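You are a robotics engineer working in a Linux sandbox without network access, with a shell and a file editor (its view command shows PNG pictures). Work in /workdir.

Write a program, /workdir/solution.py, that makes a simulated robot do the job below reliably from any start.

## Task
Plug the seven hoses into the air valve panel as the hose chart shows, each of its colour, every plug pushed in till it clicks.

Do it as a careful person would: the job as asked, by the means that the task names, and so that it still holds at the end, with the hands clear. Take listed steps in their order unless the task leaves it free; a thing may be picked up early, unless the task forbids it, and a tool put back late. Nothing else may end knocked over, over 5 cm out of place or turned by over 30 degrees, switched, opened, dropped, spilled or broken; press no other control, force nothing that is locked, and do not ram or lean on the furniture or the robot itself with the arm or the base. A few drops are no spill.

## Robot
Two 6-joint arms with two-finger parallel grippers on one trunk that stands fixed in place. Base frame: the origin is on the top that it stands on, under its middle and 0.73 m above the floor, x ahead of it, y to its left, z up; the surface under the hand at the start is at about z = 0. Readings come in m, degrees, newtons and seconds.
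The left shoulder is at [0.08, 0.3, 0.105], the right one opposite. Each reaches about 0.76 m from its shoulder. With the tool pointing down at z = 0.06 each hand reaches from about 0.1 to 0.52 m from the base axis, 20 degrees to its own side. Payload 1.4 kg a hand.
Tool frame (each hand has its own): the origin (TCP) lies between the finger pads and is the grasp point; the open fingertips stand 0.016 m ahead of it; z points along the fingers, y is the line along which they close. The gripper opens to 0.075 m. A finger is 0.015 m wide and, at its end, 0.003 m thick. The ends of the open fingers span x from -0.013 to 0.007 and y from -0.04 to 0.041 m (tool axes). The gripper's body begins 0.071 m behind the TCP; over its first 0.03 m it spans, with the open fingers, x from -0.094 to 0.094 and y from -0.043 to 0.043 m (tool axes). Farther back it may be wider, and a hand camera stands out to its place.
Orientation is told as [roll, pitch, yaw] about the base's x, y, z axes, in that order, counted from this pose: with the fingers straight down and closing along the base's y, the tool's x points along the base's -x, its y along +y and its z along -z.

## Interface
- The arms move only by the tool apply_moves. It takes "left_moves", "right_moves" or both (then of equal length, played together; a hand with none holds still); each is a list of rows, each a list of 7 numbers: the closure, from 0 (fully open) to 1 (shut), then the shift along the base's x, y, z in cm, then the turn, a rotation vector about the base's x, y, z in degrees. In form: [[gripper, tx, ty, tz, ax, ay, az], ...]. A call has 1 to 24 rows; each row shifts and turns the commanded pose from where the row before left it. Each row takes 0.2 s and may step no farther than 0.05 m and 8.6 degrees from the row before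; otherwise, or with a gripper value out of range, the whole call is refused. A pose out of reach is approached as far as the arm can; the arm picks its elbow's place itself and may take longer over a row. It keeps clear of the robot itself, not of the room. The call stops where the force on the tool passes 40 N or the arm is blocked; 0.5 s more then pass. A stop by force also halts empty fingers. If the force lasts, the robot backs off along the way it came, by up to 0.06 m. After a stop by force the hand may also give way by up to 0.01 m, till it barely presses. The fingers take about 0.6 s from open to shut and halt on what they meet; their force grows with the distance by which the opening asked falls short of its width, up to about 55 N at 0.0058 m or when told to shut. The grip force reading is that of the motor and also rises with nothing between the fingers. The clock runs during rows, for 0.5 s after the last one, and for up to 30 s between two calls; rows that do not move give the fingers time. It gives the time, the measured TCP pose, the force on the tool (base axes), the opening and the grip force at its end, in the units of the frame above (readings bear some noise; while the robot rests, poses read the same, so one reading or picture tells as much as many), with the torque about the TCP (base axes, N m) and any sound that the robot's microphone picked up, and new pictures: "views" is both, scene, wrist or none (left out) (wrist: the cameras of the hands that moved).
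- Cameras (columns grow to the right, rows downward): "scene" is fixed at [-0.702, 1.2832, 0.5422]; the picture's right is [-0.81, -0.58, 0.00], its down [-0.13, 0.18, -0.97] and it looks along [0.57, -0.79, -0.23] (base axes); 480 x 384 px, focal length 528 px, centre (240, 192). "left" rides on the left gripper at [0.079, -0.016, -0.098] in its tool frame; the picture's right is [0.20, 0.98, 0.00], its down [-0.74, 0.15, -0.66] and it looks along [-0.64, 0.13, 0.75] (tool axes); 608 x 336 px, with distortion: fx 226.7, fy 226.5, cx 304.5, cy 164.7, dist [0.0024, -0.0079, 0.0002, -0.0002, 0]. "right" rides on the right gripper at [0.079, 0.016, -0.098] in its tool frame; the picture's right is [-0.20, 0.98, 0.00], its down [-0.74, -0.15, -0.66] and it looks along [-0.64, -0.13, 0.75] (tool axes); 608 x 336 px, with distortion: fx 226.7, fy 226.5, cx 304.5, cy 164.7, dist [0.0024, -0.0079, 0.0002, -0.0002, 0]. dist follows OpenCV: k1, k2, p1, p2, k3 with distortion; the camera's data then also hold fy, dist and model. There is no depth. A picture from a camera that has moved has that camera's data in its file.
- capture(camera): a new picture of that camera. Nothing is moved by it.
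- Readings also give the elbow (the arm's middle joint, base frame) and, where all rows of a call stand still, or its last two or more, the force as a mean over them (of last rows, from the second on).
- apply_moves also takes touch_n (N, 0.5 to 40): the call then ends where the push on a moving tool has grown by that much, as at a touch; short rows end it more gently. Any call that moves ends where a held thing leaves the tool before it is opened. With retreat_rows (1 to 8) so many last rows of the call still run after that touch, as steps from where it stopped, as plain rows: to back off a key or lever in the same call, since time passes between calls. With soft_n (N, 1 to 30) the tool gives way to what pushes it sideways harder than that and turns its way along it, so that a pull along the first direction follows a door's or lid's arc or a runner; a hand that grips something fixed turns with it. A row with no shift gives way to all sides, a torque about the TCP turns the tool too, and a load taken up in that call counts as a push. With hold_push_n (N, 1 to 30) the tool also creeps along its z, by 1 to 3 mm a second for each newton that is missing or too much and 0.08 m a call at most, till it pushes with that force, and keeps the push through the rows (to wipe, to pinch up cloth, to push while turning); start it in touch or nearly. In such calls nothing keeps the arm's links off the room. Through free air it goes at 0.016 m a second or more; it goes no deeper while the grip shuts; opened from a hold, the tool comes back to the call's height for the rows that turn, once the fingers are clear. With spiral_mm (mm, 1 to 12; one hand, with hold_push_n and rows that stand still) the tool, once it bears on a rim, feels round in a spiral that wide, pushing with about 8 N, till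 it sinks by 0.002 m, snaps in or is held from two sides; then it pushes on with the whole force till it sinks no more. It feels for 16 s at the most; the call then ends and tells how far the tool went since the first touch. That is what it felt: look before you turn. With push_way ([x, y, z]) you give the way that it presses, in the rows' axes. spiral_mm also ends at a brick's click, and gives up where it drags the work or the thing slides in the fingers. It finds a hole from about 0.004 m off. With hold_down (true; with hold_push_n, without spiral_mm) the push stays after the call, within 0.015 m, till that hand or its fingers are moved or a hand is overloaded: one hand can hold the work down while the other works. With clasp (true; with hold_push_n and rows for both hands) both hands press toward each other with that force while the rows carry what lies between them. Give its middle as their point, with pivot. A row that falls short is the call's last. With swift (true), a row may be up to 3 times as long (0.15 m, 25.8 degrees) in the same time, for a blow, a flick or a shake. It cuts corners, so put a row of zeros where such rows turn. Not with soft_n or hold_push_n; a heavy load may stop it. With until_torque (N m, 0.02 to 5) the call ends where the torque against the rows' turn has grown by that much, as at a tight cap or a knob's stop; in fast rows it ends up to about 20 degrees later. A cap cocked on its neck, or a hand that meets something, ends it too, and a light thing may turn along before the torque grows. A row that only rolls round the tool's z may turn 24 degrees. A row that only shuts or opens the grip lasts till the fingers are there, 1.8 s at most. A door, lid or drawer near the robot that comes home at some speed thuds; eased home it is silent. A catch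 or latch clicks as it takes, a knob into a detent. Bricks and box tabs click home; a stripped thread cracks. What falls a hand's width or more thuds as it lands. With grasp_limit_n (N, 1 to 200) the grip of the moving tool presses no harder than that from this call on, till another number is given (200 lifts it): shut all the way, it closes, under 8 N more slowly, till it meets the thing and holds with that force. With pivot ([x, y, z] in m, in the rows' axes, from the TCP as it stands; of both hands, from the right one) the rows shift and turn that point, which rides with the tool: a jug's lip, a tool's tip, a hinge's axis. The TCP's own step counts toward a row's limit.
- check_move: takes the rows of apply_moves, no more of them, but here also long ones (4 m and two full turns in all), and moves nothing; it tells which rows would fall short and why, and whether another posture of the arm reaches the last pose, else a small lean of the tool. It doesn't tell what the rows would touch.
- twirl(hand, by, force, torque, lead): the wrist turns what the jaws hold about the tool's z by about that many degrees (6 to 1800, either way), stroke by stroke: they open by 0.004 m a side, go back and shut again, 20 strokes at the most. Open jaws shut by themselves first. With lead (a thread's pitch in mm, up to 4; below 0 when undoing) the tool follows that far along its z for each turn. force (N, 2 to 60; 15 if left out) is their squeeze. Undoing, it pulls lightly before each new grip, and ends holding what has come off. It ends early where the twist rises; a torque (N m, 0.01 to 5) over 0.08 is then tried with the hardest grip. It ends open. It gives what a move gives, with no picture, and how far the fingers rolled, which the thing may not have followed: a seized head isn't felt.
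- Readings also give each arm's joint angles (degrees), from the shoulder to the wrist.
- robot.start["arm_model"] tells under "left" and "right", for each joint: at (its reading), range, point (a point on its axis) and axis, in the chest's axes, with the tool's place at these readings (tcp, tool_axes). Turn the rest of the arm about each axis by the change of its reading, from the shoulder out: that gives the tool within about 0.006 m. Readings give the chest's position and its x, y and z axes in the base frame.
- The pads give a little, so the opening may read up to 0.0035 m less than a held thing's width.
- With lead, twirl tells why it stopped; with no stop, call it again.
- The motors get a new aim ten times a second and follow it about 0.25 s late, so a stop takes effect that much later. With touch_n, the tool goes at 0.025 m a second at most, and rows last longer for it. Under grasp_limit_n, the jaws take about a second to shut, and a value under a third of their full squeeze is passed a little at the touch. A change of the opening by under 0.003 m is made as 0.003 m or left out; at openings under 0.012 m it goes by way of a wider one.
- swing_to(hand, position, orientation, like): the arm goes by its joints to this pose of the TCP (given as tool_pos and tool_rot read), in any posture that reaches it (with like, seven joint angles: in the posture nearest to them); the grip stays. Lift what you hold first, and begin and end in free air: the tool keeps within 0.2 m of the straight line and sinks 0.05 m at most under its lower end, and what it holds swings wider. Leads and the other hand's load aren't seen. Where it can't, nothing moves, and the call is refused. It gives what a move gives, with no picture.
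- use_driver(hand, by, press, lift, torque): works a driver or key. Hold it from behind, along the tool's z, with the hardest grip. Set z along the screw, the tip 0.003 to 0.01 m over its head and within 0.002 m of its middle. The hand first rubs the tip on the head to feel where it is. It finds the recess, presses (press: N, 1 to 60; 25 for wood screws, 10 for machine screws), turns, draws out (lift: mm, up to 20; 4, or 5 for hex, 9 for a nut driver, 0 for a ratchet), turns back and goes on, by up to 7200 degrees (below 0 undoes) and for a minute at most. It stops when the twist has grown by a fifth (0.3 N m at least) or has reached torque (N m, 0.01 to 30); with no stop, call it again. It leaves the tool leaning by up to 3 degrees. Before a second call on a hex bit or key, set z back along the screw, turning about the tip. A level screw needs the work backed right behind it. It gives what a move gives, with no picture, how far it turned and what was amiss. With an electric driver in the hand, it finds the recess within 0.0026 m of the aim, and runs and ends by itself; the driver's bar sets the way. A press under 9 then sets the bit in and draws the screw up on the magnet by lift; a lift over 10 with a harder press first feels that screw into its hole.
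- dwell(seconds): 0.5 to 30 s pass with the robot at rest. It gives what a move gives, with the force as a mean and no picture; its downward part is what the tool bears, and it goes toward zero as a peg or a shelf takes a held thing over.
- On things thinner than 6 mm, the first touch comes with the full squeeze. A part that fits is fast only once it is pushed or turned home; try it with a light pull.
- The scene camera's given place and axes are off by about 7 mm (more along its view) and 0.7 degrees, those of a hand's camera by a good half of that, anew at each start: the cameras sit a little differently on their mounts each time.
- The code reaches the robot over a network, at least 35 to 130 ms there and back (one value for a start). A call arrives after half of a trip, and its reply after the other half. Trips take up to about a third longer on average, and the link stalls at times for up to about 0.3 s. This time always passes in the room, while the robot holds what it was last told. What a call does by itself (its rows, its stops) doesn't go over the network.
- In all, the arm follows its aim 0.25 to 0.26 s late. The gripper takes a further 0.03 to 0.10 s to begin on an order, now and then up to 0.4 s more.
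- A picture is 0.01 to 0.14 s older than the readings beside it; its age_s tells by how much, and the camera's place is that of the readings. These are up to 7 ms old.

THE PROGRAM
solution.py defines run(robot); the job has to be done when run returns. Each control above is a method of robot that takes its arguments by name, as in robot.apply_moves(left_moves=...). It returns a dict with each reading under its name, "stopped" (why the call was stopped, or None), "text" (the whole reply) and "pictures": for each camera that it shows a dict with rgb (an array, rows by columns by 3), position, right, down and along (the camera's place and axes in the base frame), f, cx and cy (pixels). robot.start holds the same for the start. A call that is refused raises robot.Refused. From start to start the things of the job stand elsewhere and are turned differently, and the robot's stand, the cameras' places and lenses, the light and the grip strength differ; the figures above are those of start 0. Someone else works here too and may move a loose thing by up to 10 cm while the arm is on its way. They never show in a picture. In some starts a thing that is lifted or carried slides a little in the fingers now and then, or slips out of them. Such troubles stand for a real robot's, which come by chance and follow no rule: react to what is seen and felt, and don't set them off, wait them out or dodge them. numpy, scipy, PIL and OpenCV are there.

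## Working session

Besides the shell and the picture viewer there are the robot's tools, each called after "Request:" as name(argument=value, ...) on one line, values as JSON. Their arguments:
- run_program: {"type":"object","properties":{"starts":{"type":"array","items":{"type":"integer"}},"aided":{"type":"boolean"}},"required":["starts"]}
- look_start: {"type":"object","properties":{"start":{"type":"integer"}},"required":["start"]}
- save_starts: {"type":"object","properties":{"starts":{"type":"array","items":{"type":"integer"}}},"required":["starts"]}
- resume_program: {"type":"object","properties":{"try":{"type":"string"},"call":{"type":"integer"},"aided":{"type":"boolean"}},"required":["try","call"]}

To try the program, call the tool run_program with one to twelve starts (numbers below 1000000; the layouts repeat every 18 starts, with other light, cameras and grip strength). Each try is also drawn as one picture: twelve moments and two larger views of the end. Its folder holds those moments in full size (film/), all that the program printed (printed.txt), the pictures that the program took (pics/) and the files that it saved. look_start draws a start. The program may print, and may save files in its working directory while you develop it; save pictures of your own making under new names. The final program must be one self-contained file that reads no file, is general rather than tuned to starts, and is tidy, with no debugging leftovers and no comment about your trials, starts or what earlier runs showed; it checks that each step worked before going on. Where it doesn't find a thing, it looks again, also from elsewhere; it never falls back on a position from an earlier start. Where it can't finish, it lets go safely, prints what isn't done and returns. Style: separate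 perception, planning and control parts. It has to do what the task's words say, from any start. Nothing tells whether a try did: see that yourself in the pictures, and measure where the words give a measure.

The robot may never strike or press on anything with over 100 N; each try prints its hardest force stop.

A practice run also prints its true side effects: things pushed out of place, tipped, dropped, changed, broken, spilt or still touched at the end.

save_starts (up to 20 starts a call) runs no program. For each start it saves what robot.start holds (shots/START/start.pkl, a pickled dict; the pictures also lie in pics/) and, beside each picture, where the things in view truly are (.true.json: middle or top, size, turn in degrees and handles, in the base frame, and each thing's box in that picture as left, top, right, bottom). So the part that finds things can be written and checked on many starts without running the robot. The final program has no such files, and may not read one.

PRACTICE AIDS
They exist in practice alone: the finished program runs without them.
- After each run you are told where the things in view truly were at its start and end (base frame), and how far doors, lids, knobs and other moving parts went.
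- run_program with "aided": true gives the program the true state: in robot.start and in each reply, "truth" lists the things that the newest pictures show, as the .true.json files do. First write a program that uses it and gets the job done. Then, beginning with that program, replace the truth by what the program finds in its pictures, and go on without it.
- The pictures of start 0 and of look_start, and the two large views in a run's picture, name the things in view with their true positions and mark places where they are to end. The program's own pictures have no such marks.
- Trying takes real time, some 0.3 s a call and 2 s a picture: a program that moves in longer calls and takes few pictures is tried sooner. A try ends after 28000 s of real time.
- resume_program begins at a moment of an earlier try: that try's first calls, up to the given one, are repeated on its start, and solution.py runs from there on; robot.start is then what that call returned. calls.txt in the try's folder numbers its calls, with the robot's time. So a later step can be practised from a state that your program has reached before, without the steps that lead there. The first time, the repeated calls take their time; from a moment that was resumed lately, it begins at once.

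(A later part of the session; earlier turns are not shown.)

```bash
cd /workdir; cat src/i_job.py dev/trace.py
```

```text
# ======================================================================================
# The job
# ======================================================================================

class Job:
    TRIES = 9

    def __init__(self, robot):
        start = robot.start
        kinematics = {side: Kinematics(side, start["arm_model"][side], start["chest position"]) for side in SIDES}
        mounts = {side: read_pose(start, side).inverse() @ View(start["pictures"][side]).pose for side in SIDES}
        self.robot, self.calibration = robot, Calibration(kinematics, mounts)
        self.world = World(self.calibration)
        self.hands = {side: Hand(Arm(robot, side, self.calibration), self.world) for side in SIDES}
        self.active, self.lost_at = None, None

    # ---------------------------------------------------------------- moving about

    def rest_pose(self, side):
        kinematics = self.calibration.kinematics[side]
        swing = kinematics.sign * 0.8
        return Pose(np.r_[kinematics.base[:2], 0.19] + 0.22 * heading(swing), leaning(swing, 0.4))

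    def use(self, side, things):
        """The hand of that side, after the other one has made room."""
        if self.active not in (None, side):
            self.hands[self.active].travel(self.rest_pose(self.active), things)
        self.active = side
        return self.hands[side]

    def look_from_best(self, choose, things, least):
        """The view from the pose that choose(viewpoints, joints, soft things) likes best, or None."""
        soft, options = SoftThings(things), []
        for side, hand in self.hands.items():
            worth, tool = choose(hand.viewpoints, hand.arm.q, soft)
            options.append((worth * (1.0 if side == self.active else 0.6), side, tool))
        worth, side, tool = max(options, key=lambda option: option[0])
        if worth <= least:
            return None
        hand = self.use(side, things)
        hand.travel(tool, things, FULL_OPENING)
        return self.take_in(hand.look())

    # ---------------------------------------------------------------- finding things

    def take_in(self, view):
        """Notes the chart in a view and drops the plugs that have gone; returns it without the panel."""
        world = self.world
        view = view.behind(self.calibration.panel, panel_boxes(tuple(world.seated)))
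        for dot in find_chart_dots(view, self.calibration.panel):
            world.dot = dot if world.dot is None else (world.dot + dot) / 2
        for plug in list(world.plugs):
            around = plug.pose.p + grid((-0.01, 0, 0.01), (-0.01, 0, 0.01), [0.0])
            if (shows_well(view.of(plug.colour), around).all()
                    and fullness(view, plug.colour, around, 0.004).max() < 0.3):
                world.forget(plug)
        return view

    def on_table(self, points):
        """Which points lie where a plug can lie on the table and be reached."""
        reach = np.linalg.norm(points[:, None, :2] - POSTS[1:, :2], axis=2).min(1)
        return (points[:, 0] > 0.0) & (reach < 0.68) & (self.world.gaps(points) > 0.003)

    def note_lying(self, view):
        for colour in COLOURS:
            for plug in find_lying_plugs(view, colour, self.on_table):
                if plug.score > 0.85:
                    self.world.note(plug)

    def find_panel(self):
        """Looks over the table with both hands until the panel's edges are matched; returns the views."""
        shots = []
        for swings in ((-0.6,), (-1.1, 0.0), (0.5,)):
            for side, hand in self.hands.items():
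                arm = hand.arm
                for swing in np.multiply(swings, arm.kinematics.sign):
                    tool = Pose(np.r_[arm.kinematics.base[:2], 0.14] + 0.3 * heading(swing), leaning(swing, 0.0))
                    hand.run(joint_line(arm.q, arm.kinematics.inverse(tool)))
                    view = arm.picture()
                    shots.append((*search_panel(view.at(self.calibration.camera(side, arm.q))), side, arm.q, view))
                hand.run(joint_line(arm.q, arm.kinematics.inverse(self.rest_pose(side))))
            shots.sort(key=lambda shot: -shot[0])
            self.calibration.place_panel(shots[0][1])
            views, matched = [], 0
            for _, _, side, q, view in shots:
                self.calibration.arm_moved(side, q)
                matched = max(matched, self.calibration.see_panel(side, q, view, ()))
                views.append(view.at(self.calibration.camera(side, q)))
            if shots[0][0] > 150 and matched > 130:
                return views
        raise Trouble("the valve panel was not found")

    def survey(self, enough, views=(), middle=None):
        """Looks over the table round the panel, or round a point, until enough() or all is seen."""
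        places = grid(np.arange(0.06, 0.7, 0.03), np.arange(-0.81, 0.82, 0.03), [BODY_FLAT])
        if middle is None:
            distance = box_distance(self.calibration.panel.local(places), np.r_[PLATE, -1, 1][None])[:, 0]
            weights = np.exp(-(distance / 0.16) ** 2)
        else:
            weights = np.exp(-(np.linalg.norm(places - middle, axis=1) / 0.13) ** 2)
        keep = self.on_table(places) & (weights > 0.02)
        places, weights, views = places[keep], weights[keep], list(views)
        for _ in range(16):
            for view in views:
                self.note_lying(view)
                weights[np.all([shows_well(view, places + shift) for shift in 0.015 * np.r_[np.eye(3), -np.eye(3)]],
                               axis=0)] *= 0.1
            if enough():
                return
            views = [self.look_from_best(lambda poses, q, soft: poses.to_cover(places, weights, q, soft),
                                         self.world.soft_things(), 0.2)]
            if views[0] is None:
                return

    def scan(self, colour, middle, radius, likely, anchor=None):
        """A plug of this colour, in any posture within a radius, that is not among the known ones."""
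        world, views = self.world, []
        things = world.soft_things() + ([] if anchor is None else world.hanging_hose(anchor))
        known = cKDTree([other.pose.p for other in world.loose(colour)] + [world.seat(n).p for n in world.seated]
                        + [POSTS[0, :3]])

        def allowed(points):
            return ((world.gaps(points) > 0.003) & (np.linalg.norm((points - middle)[:, :2], axis=1) < radius)
                    & (known.query(points)[0] > 0.018))

        def likelihood(candidate):
            if anchor is None:
                return candidate.score
            ties = np.mean([joined(view, colour, world.seat(anchor).p, candidate.pose.p) for view in views])
            return candidate.score + ties - 10 * max(0.0, -world.slack(anchor, candidate.rear, -candidate.axis))

        around = middle * (1, 1, 0) + np.array([r * heading(a) + UP * z for r in np.array([0.25, 0.5, 0.8]) * radius
                                                for a in np.arange(12) * math.pi / 6 for z in (0.01, 0.045)])
        places, plug = likely * (1, 1, 0) + grid((-0.04, 0, 0.04), (-0.04, 0, 0.04), [0.015]), None
        for count in range(1, 10):
            free = places[world.gaps(places) > 0.002]
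            view = self.look_from_best(lambda poses, q, soft: poses.to_inspect(free, views, q, soft), things, 0.0)
            if view is None:
                break
            views.append(view)
            if count > 1:
                found = find_plugs(views, colour, allowed, middle, radius)
                plug = max((one for one in found if known.query(one.pose.p)[0] > 0.018), key=likelihood, default=None)
            if plug is not None:
                places = plug.pose.apply(np.outer((-0.012, 0.0, 0.012), UP))
                if sum(view.of(colour).shows(places).all() for view in views) >= 3 or plug.score > 0.9:
                    break
                continue
            hints = plug_hints(views, colour, allowed, middle, radius)
            places = hints[np.argsort(np.linalg.norm(hints - likely, axis=1))[:12]] if len(hints) else around
        return plug

    def candidates(self, colour, anchor):
        """The plugs from which the next one is to be taken."""
        world = self.world
        if anchor is not None:
            plug = self.scan(colour, world.mouth(anchor), HOSE_LENGTHS[colour] - 0.05, self.lost_at, anchor)
            if plug is None:
                world.forget(*world.loose(colour))
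                raise Stuck(f"the other plug of the hose in socket {anchor} was not found")
            return [plug]
        if self.lost_at is not None:
            count = len(world.loose(colour))
            self.survey(lambda: len(world.loose(colour)) > count, middle=self.lost_at)
            plug = None if len(world.loose(colour)) > count else self.scan(colour, self.lost_at, 0.18, self.lost_at)
            if plug is not None:
                world.note(plug)
            self.lost_at = None
        if not world.loose(colour):
            self.survey(lambda: world.loose(colour))
        if not world.loose(colour):
            self.lost_at = self.calibration.panel.p
            raise Trouble(f"no loose {colour} plug was found")
        return world.loose(colour)

    # ---------------------------------------------------------------- plugging

    def plug_in(self, hose, source, daring):
        """Brings a plug of the hose into a socket: the one in the source socket, or else a loose one."""
        world = self.world
        anchor = next((n for n in world.ends(hose) if n != source), None)
        plugs = self.candidates(hose.colour, anchor) if source is None else [Plug(hose.colour, world.seat(source))]
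        world.seated.pop(source, None)
        try:
            _, grasp = Planner(world, hose, daring).grasp(plugs, self.active)
            if grasp is None:
                raise Stuck(f"no {hose.colour} plug can be reached")
            partner = world.partner(grasp.plug)
            things = world.soft_things() + ([] if anchor is None else world.hanging_hose(anchor, grasp.plug))
            hand = self.use(grasp.side, things)
            self.lost_at = grasp.plug.pose.p
            hand.take(grasp, things)
        except Trouble:
            if source is not None:
                world.seated[source] = hose
            raise
        world.forget(grasp.plug, partner)
        hand.leash = None if anchor is None else (anchor, grasp.outlet)
        planner = Planner(world, hose, daring)
        try:
            insertion = self.bring_home(hand, planner)
        except Trouble:
            hand.put_down(planner.lay_down(hand.side, hand.held, grasp.outlet, hand.arm.tool), world.soft_things())
            self.lost_at = hand.arm.tool.p
            raise
        world.seated[insertion.socket], self.lost_at = hose, insertion.landing

    def bring_home(self, hand, planner):
        """Stands the held plug upright, if need be, and inserts it; returns the insertion."""
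        things = self.world.soft_things()
        for _ in range(4):
            cost, insertion = planner.insertion(hand.side, hand.held, hand.grasp.outlet, hand.arm.q)
            swivel_cost, swivel = planner.swivel(hand.side, hand.held, hand.arm.q)
            if swivel_cost < cost:
                hand.stand_up(swivel, things)
            elif insertion is None:
                break
            elif hand.insert(insertion, things):
                return insertion
        raise Trouble("the plug could not be brought upright")

    def connect(self, hose):
        """Plugs one hose in at both ends, trying anew after any trouble."""
        failures = setbacks = 0
        while failures < self.TRIES and sorted(self.world.ends(hose)) != sorted(hose.sockets):
            ends = self.world.ends(hose)
            source = next((n for n in ends if (n not in hose.sockets if len(ends) == 2 else setbacks > 2)), None)
            if ends and self.lost_at is None:
                self.lost_at = self.world.mouth(ends[0])
            try:
                self.plug_in(hose, source, 0.4 * failures)
                setbacks = 0
            except Trouble as trouble:
                failures += 1
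                setbacks = (setbacks + (3 if isinstance(trouble, Stuck) else 1)) * bool(self.world.ends(hose))
                print(f"Hose {hose.sockets[0]}-{hose.sockets[1]}: {trouble}; trying again.")
                if self.active is not None and self.hands[self.active].arm.tool.p[2] < 0.1:
                    self.hands[self.active].release()
        self.lost_at = None

    def prepare(self):
        for side, hand in self.hands.items():
            self.calibration.see_fingers(side, View(self.robot.start["pictures"][side]), hand.arm.width)
        views = [self.take_in(view) for view in self.find_panel()]
        for side, hand in self.hands.items():
            lens = View(self.robot.start["pictures"][side]).at(self.calibration.mount(side))
            hand.viewpoints = Viewpoints(self.world, side, lens.cut_off(gripper_horizon(lens, side, FULL_OPENING)))
        self.survey(lambda: all(len(self.world.loose(colour)) >= 2 * [hose.colour for hose in CHART].count(colour)
                                for colour in COLOURS), views)

    def run(self):
        self.prepare()
        for hose in CHART:
            self.connect(hose)
        self.hands[self.active].travel(self.rest_pose(self.active), self.world.soft_things())


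def run(robot):
    Job(robot).run()


# ---------------- dev harness ----------------
import pickle, time, traceback, os, sys, types
np.set_printoptions(suppress=True, precision=1, linewidth=220)
SPY=None; T0=time.time(); DEPTH=[0]; D=math.degrees
def log(*a):
    with open('dev.txt','a') as f: print('[%d]'%(SPY.n if SPY else 0)+' '*DEPTH[0],*a,file=f)
class Spy:
    def __init__(s,robot,n0=0):
        s.r=robot; s.start=robot.start; s.Refused=robot.Refused; s.n=n0; s.truth=[]; s.t=0; s.pics=0; s.last=None
    def __getattr__(s,name):
        if name.startswith('__'): raise AttributeError(name)
        f=getattr(s.r,name)
        def g(**k):
            try: r=f(**k)
            except s.Refused as e: log('REFUSED',e); raise
            s.n+=1; s.t=r.get('time_s',s.t)
            if name=='capture': s.truth=r.get('truth',[]); s.pics+=1; cv2.imwrite('p%04d_%s.jpg'%(s.n,k['camera']),r["pictures"][k["camera"]]['rgb'][...,2::-1],[1,92])
            if r.get('stopped'): log('STOP',r['stopped'][:70])
            for l in r['text'].split('\n'):
                if not l.startswith(('left_','right_','time_s','chest','stopped','left joints','right joints')) and 'stops so far' not in l and name!='capture' and l.strip(): log('>',l[:200])
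            return r
        return g
    def __reduce__(s): return (dict,())
def hs(h): return 'none' if h is None else 'p%s phi %.0f along %.1f'%(h.p*1000,D(hold_angle(h)),hold_place(h)*1000)
def ps(p): return 'none' if p is None else '%s %s ax%s sc %.2f'%(p.colour,(p.pose.p*1000).round(),(p.axis*10),p.score)
def near_truth(colour,x):
    P=[t for t in SPY.truth if t['name']==colour+' hose plug']
    if not P: return None
    return min(P,key=lambda t:np.linalg.norm(np.array(t['centre'])-x))
def ts(colour,pose):
    x=pose.apply(UP*0.0031); t=near_truth(colour,x)
    return '' if t is None else '| truth d%s tilt %s (est %.0f)'%(((np.array(t['centre'])-x)*1000).round(),t['tilt'],D(math.acos(min(1,abs(pose.R[2,2])))))
def wrap(owner,name,before=None,after=None):
    f=owner[name] if isinstance(owner,dict) else getattr(owner,name)
    def g(*a,**k):
        if before: log(name,before(*a,**k))
        DEPTH[0]+=1; t=time.time()
        try: r=f(*a,**k)
        except Trouble as e:
            if not hasattr(e,'said'): e.said=1; log('TROUBLE',name,e)
            raise
        finally: DEPTH[0]-=1
        if after: log(name,'->',after(r,*a,**k),'(%.1fs)'%(time.time()-t) if time.time()-t>1.5 else '')
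        return r
    if isinstance(owner,dict): owner[name]=g
    else: setattr(owner,name,g)
def tl(T): return '%s h %.0f lean %.0f'%((T.p*1000).round(),D(math.atan2(-T.R[0,1],T.R[1,1])),D(math.acos(min(1,-T.R[2,2]))))
def tipof(h,i): return ((h.arm.tool@h.held).apply(UP*STEM_END)-h.world.mouth(i.socket))*1000
def save_ck(job,*a):
    JOB[0]=job; vp={s:h.viewpoints for s,h in job.hands.items()}
    for h in job.hands.values(): h.viewpoints=None; h.arm.reply=None
    pickle.dump(job,open('ck_%d.pkl'%SPY.n,'wb'))
    if not os.path.exists('lens.pkl'): pickle.dump({s:v.lens for s,v in vp.items()},open('lens.pkl','wb'))
    for s,h in job.hands.items(): h.viewpoints=vp[s]
    return '==== %s sim %.0f real %.0f pics %d'%(a,SPY.t,time.time()-T0,SPY.pics)
G=globals()
_fhp=fit_held_plug
def fit_held_plug(view,colour,expected,miss):
    h=JOB[0].hands[JOB[0].active]; v=copy.copy(view); v.grey=v.colours=None; v.horizon=v.horizon>0
    with open('held.pkl','ab') as f: pickle.dump((SPY.n,h.side,v,colour,expected,h.arm.tool,SPY.truth,h.arm.width),f)
    r=_fhp(view,colour,expected,miss)
    if not r[1] and abs(hold_angle(expected)-1.45)<0.5: log('UNCLEAR',hs(r[0]))
    return r
JOB=[None]
wrap(Job,'plug_in',save_ck)
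wrap(Job,'find_panel',None,lambda r,j:'%d views %s'%(len(r),j.calibration.state[:3]*1000))
wrap(Job,'survey',None,lambda r,j,*a,**k:'%s dot %s'%([len(j.world.loose(c)) for c in COLOURS],j.world.dot is not None))
wrap(Job,'scan',None,lambda r,j,c,*a,**k:ps(r)+(ts(c,r.pose) if r else ''))
wrap(G,'find_plugs',None,lambda r,v,*a:'%d views: '%len(v)+'; '.join(ps(p) for p in r))
wrap(Hand,'take',lambda h,g,t:'%s %s | %s | tool %s'%(g.side,ps(g.plug),hs(g.held),tl(g.tool)),lambda r,h,*a:'%s w %.1f'%(hs(h.held),h.arm.width*1000))
wrap(Hand,'find_again',None,lambda r,h,g,drop=0:'%s %s drop %.1f err %s %s'%(r,ps(g.plug),drop*1000,(g.tool.p-h.arm.tool.p)*1000,ts(g.plug.colour,g.plug.pose)))
wrap(Hand,'measure_held',None,lambda r,h,*a:'%s w %.1f %s'%(hs(h.held),h.arm.width*1000,ts(h.grasp.plug.colour,h.arm.tool@h.held)))
wrap(Hand,'stand_up',lambda h,s,t:'%s sense %d slope %.0f end %.0f'%((s.spot[:2]*1000).round(),s.sense,D(s.slope),D(s.angle)))
wrap(Hand,'insert',lambda h,i,t:'%d %s land %s'%(i.socket,tl(i.tool(h.world,h.held)),None if i.landing is None else (i.landing*1000).round()),lambda r,*a:r)
def tl2(h): return np.degrees((h.arm.tool@h.held).R[:2,2])
INS=[None]
_ins=Hand.insert
def _i2(h,i,t): INS[0]=i; return _ins(h,i,t)
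Hand.insert=_i2
wrap(Hand,'press',None,lambda r,h,e,s,*a:'%s tip %s tilt %s F %s w %.1f'%(s[-1][:2],tipof(h,INS[0]),tl2(h),h.arm.force,h.arm.width*1000))
NN=[0]
_nd=Arm.nudge
def _n2(a,p,t):
    NN[0]+=1; q,l,T=a.q,a.lead,a.tool; _nd(a,p,t)
    with open('nudge.pkl','ab') as f: pickle.dump((SPY.n,a.side,q,l,a.goal,a.lead,a.q,t,a.tool.apply(T.local(p))-p),f)
Arm.nudge=_n2
def _dp(h,*d):
    a=tipof(h,INS[0]); r=_dip(h,*d); log('dip after %d nudges from %s to %s tilt %s F %s'%(NN[0],a,tipof(h,INS[0]),tl2(h),h.arm.force)); NN[0]=0; return r
_dip=Hand.dip; Hand.dip=_dp
def _sp(r,h):
    d=h.arm.tool.twist_to(r[1]); x=h.held.apply(UP*STEM_END)
    with open('flex.pkl','ab') as f: pickle.dump((h.side,h.arm.q,h.arm.tool,r[1],x,h.arm.force,h.arm.goal,h.arm.load,h.arm.lead),f)
    return 'flex %s rot %s F %s'%((r[1].apply(x)-h.tip)*1000,np.degrees(d[3:]),h.arm.force)
wrap(Hand,'see_pressed',None,_sp)
_look=Hand.look
def look(h):
    x=np.array([0,0,0.045]); a=h.arm.tool.apply(x); v=_look(h); d=(h.arm.tool.apply(x)-a)*1000
    if h.held is not None: log('look moved',d)
    return v
Hand.look=look
wrap(Hand,'put_down',lambda h,T,t:'none' if T is None else tl(T))
wrap(Hand,'travel',None,lambda r,h,T,*a,**k:'%s %s F %s'%(h.side,tl(T),h.arm.force))
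for n in ('run','glide','joints'): wrap(Hand,n)
_run=run
def run(robot):
    global SPY
    m=types.ModuleType('<run_path>'); m.__dict__.update(globals()); sys.modules['<run_path>']=m
    SPY=Spy(robot,RESUME[1] if RESUME else 0)
    try:
        if not RESUME: _run(SPY)
        else:
            job=pickle.load(open('/workdir/runs/%s/ck_%d.pkl'%RESUME,'rb')); job.robot=SPY
            lens=pickle.load(open('/workdir/runs/%s/lens.pkl'%RESUME[0],'rb'))
            for s,h in job.hands.items(): h.arm.robot=SPY; h.viewpoints=Viewpoints(job.world,s,lens[s])
            job.prepare=lambda:None
            del job.prepare; Job.prepare=lambda j:None
            job.run()
    except Stop: log('stopped by harness')
    except Exception: log(traceback.format_exc()); print(traceback.format_exc()[-400:])
    log('END sim %.0f real %.0f pics %d'%(SPY.t,time.time()-T0,SPY.pics))
class Stop(BaseException): pass
COUNT=[0]
_plug_in=Job.plug_in
def _limited(*a):
    COUNT[0]+=1
    if COUNT[0]>LIMIT: save_ck(a[0]); raise Stop
    return _plug_in(*a)
Job.plug_in=_limited
```

```bash
cd /workdir; cat src/d_plug.py
```

```text
# ======================================================================================
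# Perception: plugs and hoses
# ======================================================================================

def plug_pose(centre, axis):
    """A plug's frame: z from the hose towards the stem, x as far up as it can be."""
    z = unit(np.asarray(axis, float))
    y = unit(np.cross(z, UP if abs(z[2]) < 0.95 else [1.0, 0.0, 0.0]))
    return Pose(np.asarray(centre, float), np.column_stack([np.cross(y, z), y, z]))


def plug_outline(view, pose):
    """Points (in the plug's frame) on the outline of its coloured part, with tangents and normals."""
    corners = np.vstack([OCTAGON * radius + UP * z for radius, z in BODY_RINGS])
    pixels = view.project(pose.apply(corners))
    hull = cv2.convexHull(pixels.astype(np.float32), returnPoints=False)[:, 0]
    points, tangents = [], []
    for a, b in zip(hull, np.roll(hull, -1)):
        count = int(np.linalg.norm(corners[b] - corners[a]) / 0.0018 + 0.5)
        points += [corners[a] + (corners[b] - corners[a]) * (k + 0.5) / count for k in range(count)]
        tangents += [unit(corners[b] - corners[a])] * count
    points, tangents = np.reshape(points, (-1, 3)), np.reshape(tangents, (-1, 3))
    eye = pose.local(view.pose.p)
    aside = unit(np.cross(UP, eye))
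    front = points[:, 2] > 0
    clear = np.abs(points @ aside) > np.where(front, (STEM_RADIUS + 0.0006) * (eye[2] > -0.2 * np.linalg.norm(eye)),
                                              CONE_RADII[0] + 0.0006)
    points, tangents = points[clear], tangents[clear]
    outward = points.copy()
    if abs(unit(eye)[2]) < 0.6:
        for sign in (-1, 1):
            root, end = sign * aside * CONE_RADII[0] - UP * BODY_HALF, sign * aside * CONE_RADII[1] + UP * CONE_END
            cone = root + np.outer((0.5, 0.65, 0.8), end - root)
            points, tangents = np.vstack([points, cone]), np.vstack([tangents, [unit(end - root)] * 3])
            outward = np.vstack([outward, [sign * aside] * 3])
    return points, tangents, outward


def colour_midpoints(view, pixels, normals):
    """How far along each normal the colour is half way between those on both sides of an edge."""
    steps = np.arange(-2, 2.01, 0.5)
    line = (pixels[:, None] + steps[:, None] * normals[:, None]).astype(np.float32)
    profile = cv2.remap(view.rgb, line[..., 0], line[..., 1], cv2.INTER_LINEAR,
                        borderMode=cv2.BORDER_REPLICATE).astype(float)
    across = profile[:, -1] - profile[:, 0]
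    share = ((profile - profile[:, :1]) * across[:, None]).sum(2) / ((across ** 2).sum(1)[:, None] + 1)
    return np.clip(2.25 - 0.5 * np.clip(share, 0, 1).sum(1), -1, 1)


def body_marks(view, colour, pose):
    """The outline of the coloured part, its inward directions, and the image that rises that way."""
    points, tangents, outward = plug_outline(view, pose)
    return points, tangents, -outward, view.colours[COLOURS.index(colour)], 0.1


def rim_marks(view, colour, pose):
    """The same for the rim where the light face towards the camera meets the shaded rear."""
    near = math.copysign(RIM_RADIUS, pose.local(view.pose.p)[1])
    points = grid(np.linspace(-0.0016, 0.0016, 5), [near], [-BODY_HALF])
    return points, np.tile([1.0, 0.0, 0.0], (5, 1)), np.tile(UP, (5, 1)), np.log(view.grey + 5), 0.05


def stem_marks(view, colour, pose):
    """The same for the end of the bare stem, against whatever lies behind it."""
    near = math.copysign(1.0, pose.local(view.pose.p)[1])
    outward = np.array([heading(near * a) for a in np.radians((0, 20, 45, 70, 90, 110, 135, 160, 180))])
    points = STEM_RADIUS * outward + UP * (STEM_END - STEM_BEVEL)
    x, y = np.clip(np.rint(view.project(pose.apply(points[4] * (0, 0.5, 1)))), 0, view.size - 1).astype(int)
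    unlike = np.linalg.norm(view.rgb.astype(np.float32) - view.rgb[y, x], axis=2) / (view.grey[y, x] + 40)
    return points, np.cross(UP, outward), outward, cv2.GaussianBlur(unlike, (0, 0), 0.5), 0.15


def fit_plug(views, colour, guess, spread, reaches=(4, 3, 2, 2), kinds=(body_marks,)):
    """Fits the plug's edges to one or more views.

    spread is the guess's standard error in the plug's own frame: a shift, then a turn. A seventh
    unknown lets the outline swell, as it does in a blurred picture. Returns the pose and the share
    of its edges that were met.
    """
    prior, x = np.diag(1 / np.r_[spread, 0.3] ** 2), np.zeros(7)
    for reach in reaches:
        pose, marks, count = guess @ Pose(x[:3], turn(x[3:6])), [], 0
        for view, kind in itertools.product(views, kinds):
            points, tangents, rising, image, least = kind(view, colour, pose)
            keep = view.shows(pose.apply(points))
            if keep.any():
                pixels, normals = edge_normals(view, pose.apply(points[keep]), tangents[keep] @ pose.R.T,
                                               rising[keep] @ pose.R.T)
                offsets, rise = find_edges(image, pixels, normals, reach)
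                if kind is not rim_marks:
                    offsets += colour_midpoints(view, pixels + offsets[:, None] * normals, normals)
                found = rise > least
                marks.append((view, points[keep][found], (pixels + offsets[:, None] * normals)[found], normals[found],
                              kind is body_marks))
                count += keep.sum()
        if sum(len(mark[1]) for mark in marks) < 8:
            return guess, 0.0

        def residual(t):
            moved = guess @ Pose(t[:3], turn(t[3:6]))
            return np.concatenate([((view.project(moved.apply(points)) - targets) * normals).sum(1) + swells * t[6]
                                   for view, points, targets, normals, swells in marks])

        x, _, errors = robust_step(residual, x, prior, 0.5 * reach + 0.2, 0.5)
    return guess @ Pose(x[:3], turn(x[3:6])), float((np.abs(errors) < 0.7).sum() / max(count, 20))


@dataclass(eq=False)
class Plug:
    colour: str
    pose: Pose
    score: float = 1.0

    @property
    def axis(self):
        return self.pose.R[:, 2]

    @property
    def rear(self):
        return self.pose.apply(UP * CONE_END)

    @property
    def lies_flat(self):
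        return self.pose.p[2] < 0.011 and abs(self.axis[2]) < 0.25


def fullness(view, colour, points, radius):
    """The mean colour in a square of this half-size around each point."""
    table = cv2.integral(view.colours[COLOURS.index(colour)])
    pixels, half = view.project(points) + 0.5, radius * view.focal[0] / np.maximum(view.depth(points), 0.02)
    return sum(sx * sy * map_coordinates(table, [pixels[:, 1] + sy * half, pixels[:, 0] + sx * half],
                                         order=1, mode="nearest")
               for sx in (-1, 1) for sy in (-1, 1)) / (2 * half) ** 2


# Places along and beside a plug's axis, with the weight of the colour there.
PLUG_PATTERN = np.array([(z, s, 1.0) for z in (-10, -5, 0, 5, 10) for s in (-4.5, 0, 4.5)]
                        + [(z, 0, 1.5) for z in (-15, -19, -23, -27)]
                        + [(z, s, -1.0) for z in (-10, -5, 0, 5, 10) for s in (-9.5, 9.5)]
                        + [(z, s, -1.0) for z in (-20, -25) for s in (-7.5, 7.5)]
                        + [(z, s, -1.2) for z in (15.5, 19) for s in (-4, 0, 4)]) * [MM, MM, 1]


def plug_scores(views, colour, centres, axes):
    """How well a plug at each centre (rows) and along each axis (columns) suits the views; at most 1."""
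    along, beside, weight = PLUG_PATTERN.T
    signed = np.array([np.maximum(weight, 0), np.maximum(-weight, 0)]).T
    coloured, seen = 0.0, 0.0
    for view in views:
        ray = unit(centres - view.pose.p)[:, None]
        aside = np.cross(axes, ray)
        slant = np.abs((axes * ray).sum(2)) / np.maximum(np.linalg.norm(aside, axis=2), 0.3)
        reach = along + (along > BODY_HALF) * BODY_FLAT * slant[..., None]
        points = (centres[:, None, None] + reach[..., None] * axes[:, None]
                  + beside[:, None] * unit(aside)[:, :, None])
        shown = view.shows(points)
        coloured = coloured + (view.sample(view.colours[COLOURS.index(colour)], points) * shown) @ signed
        seen = seen + shown @ signed
    share = coloured / np.maximum(seen, 0.75 * min(len(views), 2) * signed.sum(0))
    return share[..., 0] - coloured[..., 1] / np.maximum(seen[..., 1], 1)


def pick_plugs(views, colour, centres, axes, spread):
    """The plugs among these centres and axes, best first."""
    if not len(centres):
        return []
    plugs = []
    scores = np.vstack([plug_scores(views, colour, centres[k:k + 200], axes) for k in range(0, len(centres), 200)])
    while scores.max() > 0.6:
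        row, column = np.unravel_index(scores.argmax(), scores.shape)
        pose, share = fit_plug(views, colour, plug_pose(centres[row], axes[column]), spread)
        if share > 0.45:
            plugs.append(Plug(colour, pose, (share + scores.max()) / 2))
        gap = centres - centres[row]
        gap -= np.clip(gap @ axes[column], -0.015, 0.015)[:, None] * axes[column]
        scores[np.linalg.norm(gap, axis=1) < (0.009 if share > 0.45 else 0.004)] = 0
    return plugs


def shows_well(view, points):
    """Which points the view shows near and steeply enough to find a plug there."""
    rays = points - view.pose.p
    return view.shows(points) & (np.linalg.norm(rays, axis=-1) < np.minimum(0.42, -2.4 * rays[..., 2]))


def plug_coloured(view, colour, points):
    """Which points lie, in this view, on something of this colour that is as thick as a plug."""
    thick = view.sample(view.colours[COLOURS.index(colour)], points) > 0.5
    thick[thick] = fullness(view, colour, points[thick], 0.004) > 0.75
    return thick


def find_lying_plugs(view, colour, allowed):
    """Plugs that lie on the table, from one view; allowed(points) tells where they can be."""
    view, offsets = view.of(colour), np.arange(-0.38, 0.38, 0.002)
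    centres = grid(view.pose.p[0] + offsets, view.pose.p[1] + offsets, [BODY_FLAT])
    centres = centres[shows_well(view, centres)]
    centres = centres[plug_coloured(view, colour, centres)]
    axes = np.array([heading(a) for a in np.radians(np.arange(0, 360, 12))])
    return pick_plugs([view], colour, centres[allowed(centres)], axes, (0.0005, 0.003, 0.003, 0.15, 0.02, 0.4))


def find_plugs(views, colour, allowed, middle, radius):
    """Plugs in any posture around a point, from several views."""
    views, offsets = [view.of(colour) for view in views], np.arange(-radius, radius, 0.003)
    centres = grid(middle[0] + offsets, middle[1] + offsets, np.arange(0.006, 0.1, 0.003))
    for_it, against = np.zeros((2, len(centres)), int)
    for view in views:
        shown, thick = view.shows(centres), plug_coloured(view, colour, centres)
        for_it, against = for_it + (shown & thick), against + (shown & ~thick)
        keep = against <= len(views) // 4
        centres, for_it, against = centres[keep], for_it[keep], against[keep]
    centres = centres[for_it >= 2 + against]
    centres = centres[allowed(centres)]
    count = np.arange(130) + 0.5
    rise, around = 1.6 * count / len(count) - 1, 2.39996 * count
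    axes = np.c_[np.sqrt(1 - rise ** 2) * np.cos(around), np.sqrt(1 - rise ** 2) * np.sin(around), rise]
    return pick_plugs(views, colour, centres[::len(centres) // 1200 + 1], axes, (0.003,) * 3 + (0.25, 0.25, 0.4))


def plug_hints(views, colour, allowed, middle, radius):
    """Places on the table that just one of the views shows, and in the colour and thickness of a plug."""
    offsets = np.arange(-radius, radius, 0.004)
    places = grid(middle[0] + offsets, middle[1] + offsets, [0.01])
    shown = np.array([view.of(colour).shows(places) for view in views])
    thick = np.array([plug_coloured(view, colour, places) for view in views])
    places = places[(shown.sum(0) == 1) & (shown & thick).any(0)]
    return places[allowed(places)]


def refind_plug(view, plug):
    """The plug near where it was and at the same height, from one view; or None."""
    view, offsets = view.of(plug.colour), np.arange(-0.026, 0.027, 0.002)
    centres = plug.pose.p + grid(offsets, offsets, [0.0])
    centres = centres[view.shows(centres)]
    tips = grid(*[(-0.25, 0.0, 0.25)] * 2, [0.0]) * (not plug.lies_flat)
    axes = np.unique(unit(np.vstack([tips + turn(UP * yaw) @ plug.axis for yaw in (-0.4, -0.2, 0.0, 0.2, 0.4)])), axis=0)
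    level = np.sqrt(1 - (UP @ plug_pose(plug.pose.p, plug.axis).R) ** 2 + 1e-9)
    spread = np.r_[0.0005 + 0.003 * level, 0.15, 0.02 if plug.lies_flat else 0.1, 0.4]
    found = pick_plugs([view], plug.colour, centres[plug_coloured(view, plug.colour, centres)], axes, spread)
    return min(found, key=lambda other: np.linalg.norm(other.pose.p - plug.pose.p), default=None)


def joined(view, colour, a, b):
    """Whether one unbroken patch of this colour reaches from one point to the other."""
    ends = np.array([a, b])
    mask = cv2.dilate((view.colours[COLOURS.index(colour)] > 0.3).astype(np.uint8), np.ones((3, 3), np.uint8))
    pixels = np.rint(view.project(ends)).astype(int)
    if (pixels < 0).any() or (pixels >= view.size).any():
        return False
    first, second = cv2.connectedComponents(mask)[1][pixels[:, 1], pixels[:, 0]]
    return bool(first == second > 0)


def spin_frame(axis, closing):
    """A plug's axes with z along its axis and x as near to the fingers' closing line as can be."""
    z = unit(axis)
    x = unit(closing - z * (closing @ z))
    return np.column_stack([x, skew(z) @ x, z])


def holding(angle, along):
    """A plug in the tool frame, held at a place on its axis and turned from the tool's x towards its z."""
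    axis = np.array([math.cos(angle), 0.0, math.sin(angle)])
    return Pose(PAD - along * axis, spin_frame(axis, np.array([0.0, 1.0, 0.0])))


def hold_angle(held):
    return (math.atan2(held.R[2, 2], held.R[0, 2]) + math.pi / 2) % (2 * math.pi) - math.pi / 2


def hold_place(held):
    return held.local(PAD)[2]


def swivelled(held, angle):
    """The held plug after it has turned between the pads to this angle."""
    pivot, R = held.apply(UP * hold_place(held)), turn([0, hold_angle(held) - angle, 0])
    return Pose(pivot + R @ (held.p - pivot), R @ held.R)


def tool_for(centre, axis, closing, held):
    return Pose(centre, spin_frame(axis, closing)) @ held.inverse()


def coverage(view, colour, pose, rings=BODY_RINGS):
    """How many pixels within the outline of the plug's body have its colour, and how many have not."""
    mask = np.zeros(view.grey.shape, np.uint8)
    pixels = view.project(pose.apply(np.vstack([OCTAGON * radius + UP * z for radius, z in rings])))
    hull = cv2.convexHull(np.rint(16 * pixels).astype(np.int32))
    cv2.fillConvexPoly(mask, hull, 1, shift=4)
    x, y, width, height = np.maximum(cv2.boundingRect(hull // 16), 0)
    box = np.s_[y:y + height + 1, x:x + width + 1]
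    coloured = view.colours[COLOURS.index(colour)][box][(mask[box] > 0) & (view.horizon[box] > 0)]
    return coloured.sum(), (1 - coloured).sum()


def slid_to(view, held, miss):
    """The held plug, moved along the camera's line of sight until miss(plug) is zero."""
    step = MM * unit(held.apply(UP * BODY_HALF) - view.pose.p)
    return held.shifted(step * miss(held) / (miss(held) - miss(held.shifted(step))))


def off_pads(held):
    """How far the plug's axis passes from the middle of the pads."""
    return held.local(PAD)[1]


def tilt_evidence(view, colour, held):
    """How well the rear rim, the cone's end and the stem's tip are seen where this pose puts them."""
    near = math.copysign(1.0, held.local(view.pose.p)[1])

    def rises(radius, places):
        points = held.apply(grid((-0.0013, 0.0, 0.0013), [near * radius], places))
        light = [np.log(view.sample(view.grey, points + way * 0.0008 * held.R[:, 2]) + 5) for way in (-1, 1)]
        return np.tanh((light[1] - light[0]).reshape(3, -1).mean(0) / 0.2)

    face = np.abs(rises(BODY_FLAT, np.arange(-0.009, 0.004, 0.001))).max()
    return (rises(RIM_RADIUS, [-BODY_HALF])[0] - 0.8 * face + 0.3 * abs(rises(CONE_RADII[1], [CONE_END])[0])
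            + 0.4 * abs(rises(STEM_RADIUS, [STEM_END - STEM_BEVEL])[0]))


def fit_held_plug(view, colour, expected, miss):
    """The plug between the fingers, from a view posed in the tool frame, and whether it was seen clearly.

    One view does not tell how far away the plug is; miss(plug) is zero where that is right.
    Returns None for the plug if it is not there.
    """
    view, best = view.of(colour), (-np.inf, None, 0.0)
    for angle, along in grid(np.arange(-0.6, 0.61, 0.1), np.arange(-8, 9) * MM):
        guess = swivelled(expected, hold_angle(expected) + angle) @ Pose(UP * along, np.eye(3))
        hits, misses = coverage(view, colour, guess)
        score = hits - 1.5 * misses - 25 * (abs(angle) > 0.05) - 100 * abs(angle) - 8 * (along / 0.003) ** 2
        if score > best[0]:
            best = (score, guess, hits / (hits + misses + 20))
    _, held, share = best
    if share < 0.6:
        return None, False
    if not UPRIGHT[0] < hold_angle(held) < UPRIGHT[1]:
        return held, False
    held, _ = fit_plug([view], colour, held, (0.0005, 0.002, 0.002, 0.01, 0.01, 0.03), (4, 3, 2))
    edge = held.apply([0.0, math.copysign(BODY_FLAT, held.local(view.pose.p)[1]), BODY_RINGS[1][1]])
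    tilts = [Pose(edge + R @ (held.p - edge), R @ held.R) for R in map(turn, grid([0], np.arange(-0.5, 0.5, 0.015), [0]))]
    tilts = [slid_to(view, tilt, miss) for tilt in tilts]
    scores = [tilt_evidence(view, colour, tilt) - ((hold_angle(tilt) - hold_angle(expected)) / 0.6) ** 2
              for tilt in tilts]
    held = tilts[np.argmax(scores)]
    for _ in range(2):
        held, share = fit_plug([view], colour, held, (0.0006, 0.0005, 0.001, 0.03, 0.015, 0.1), (2,),
                               (body_marks, rim_marks, stem_marks))
        held = slid_to(view, held, miss)
    return held, bool(max(scores) > 0.5 and share > 0.62)
```

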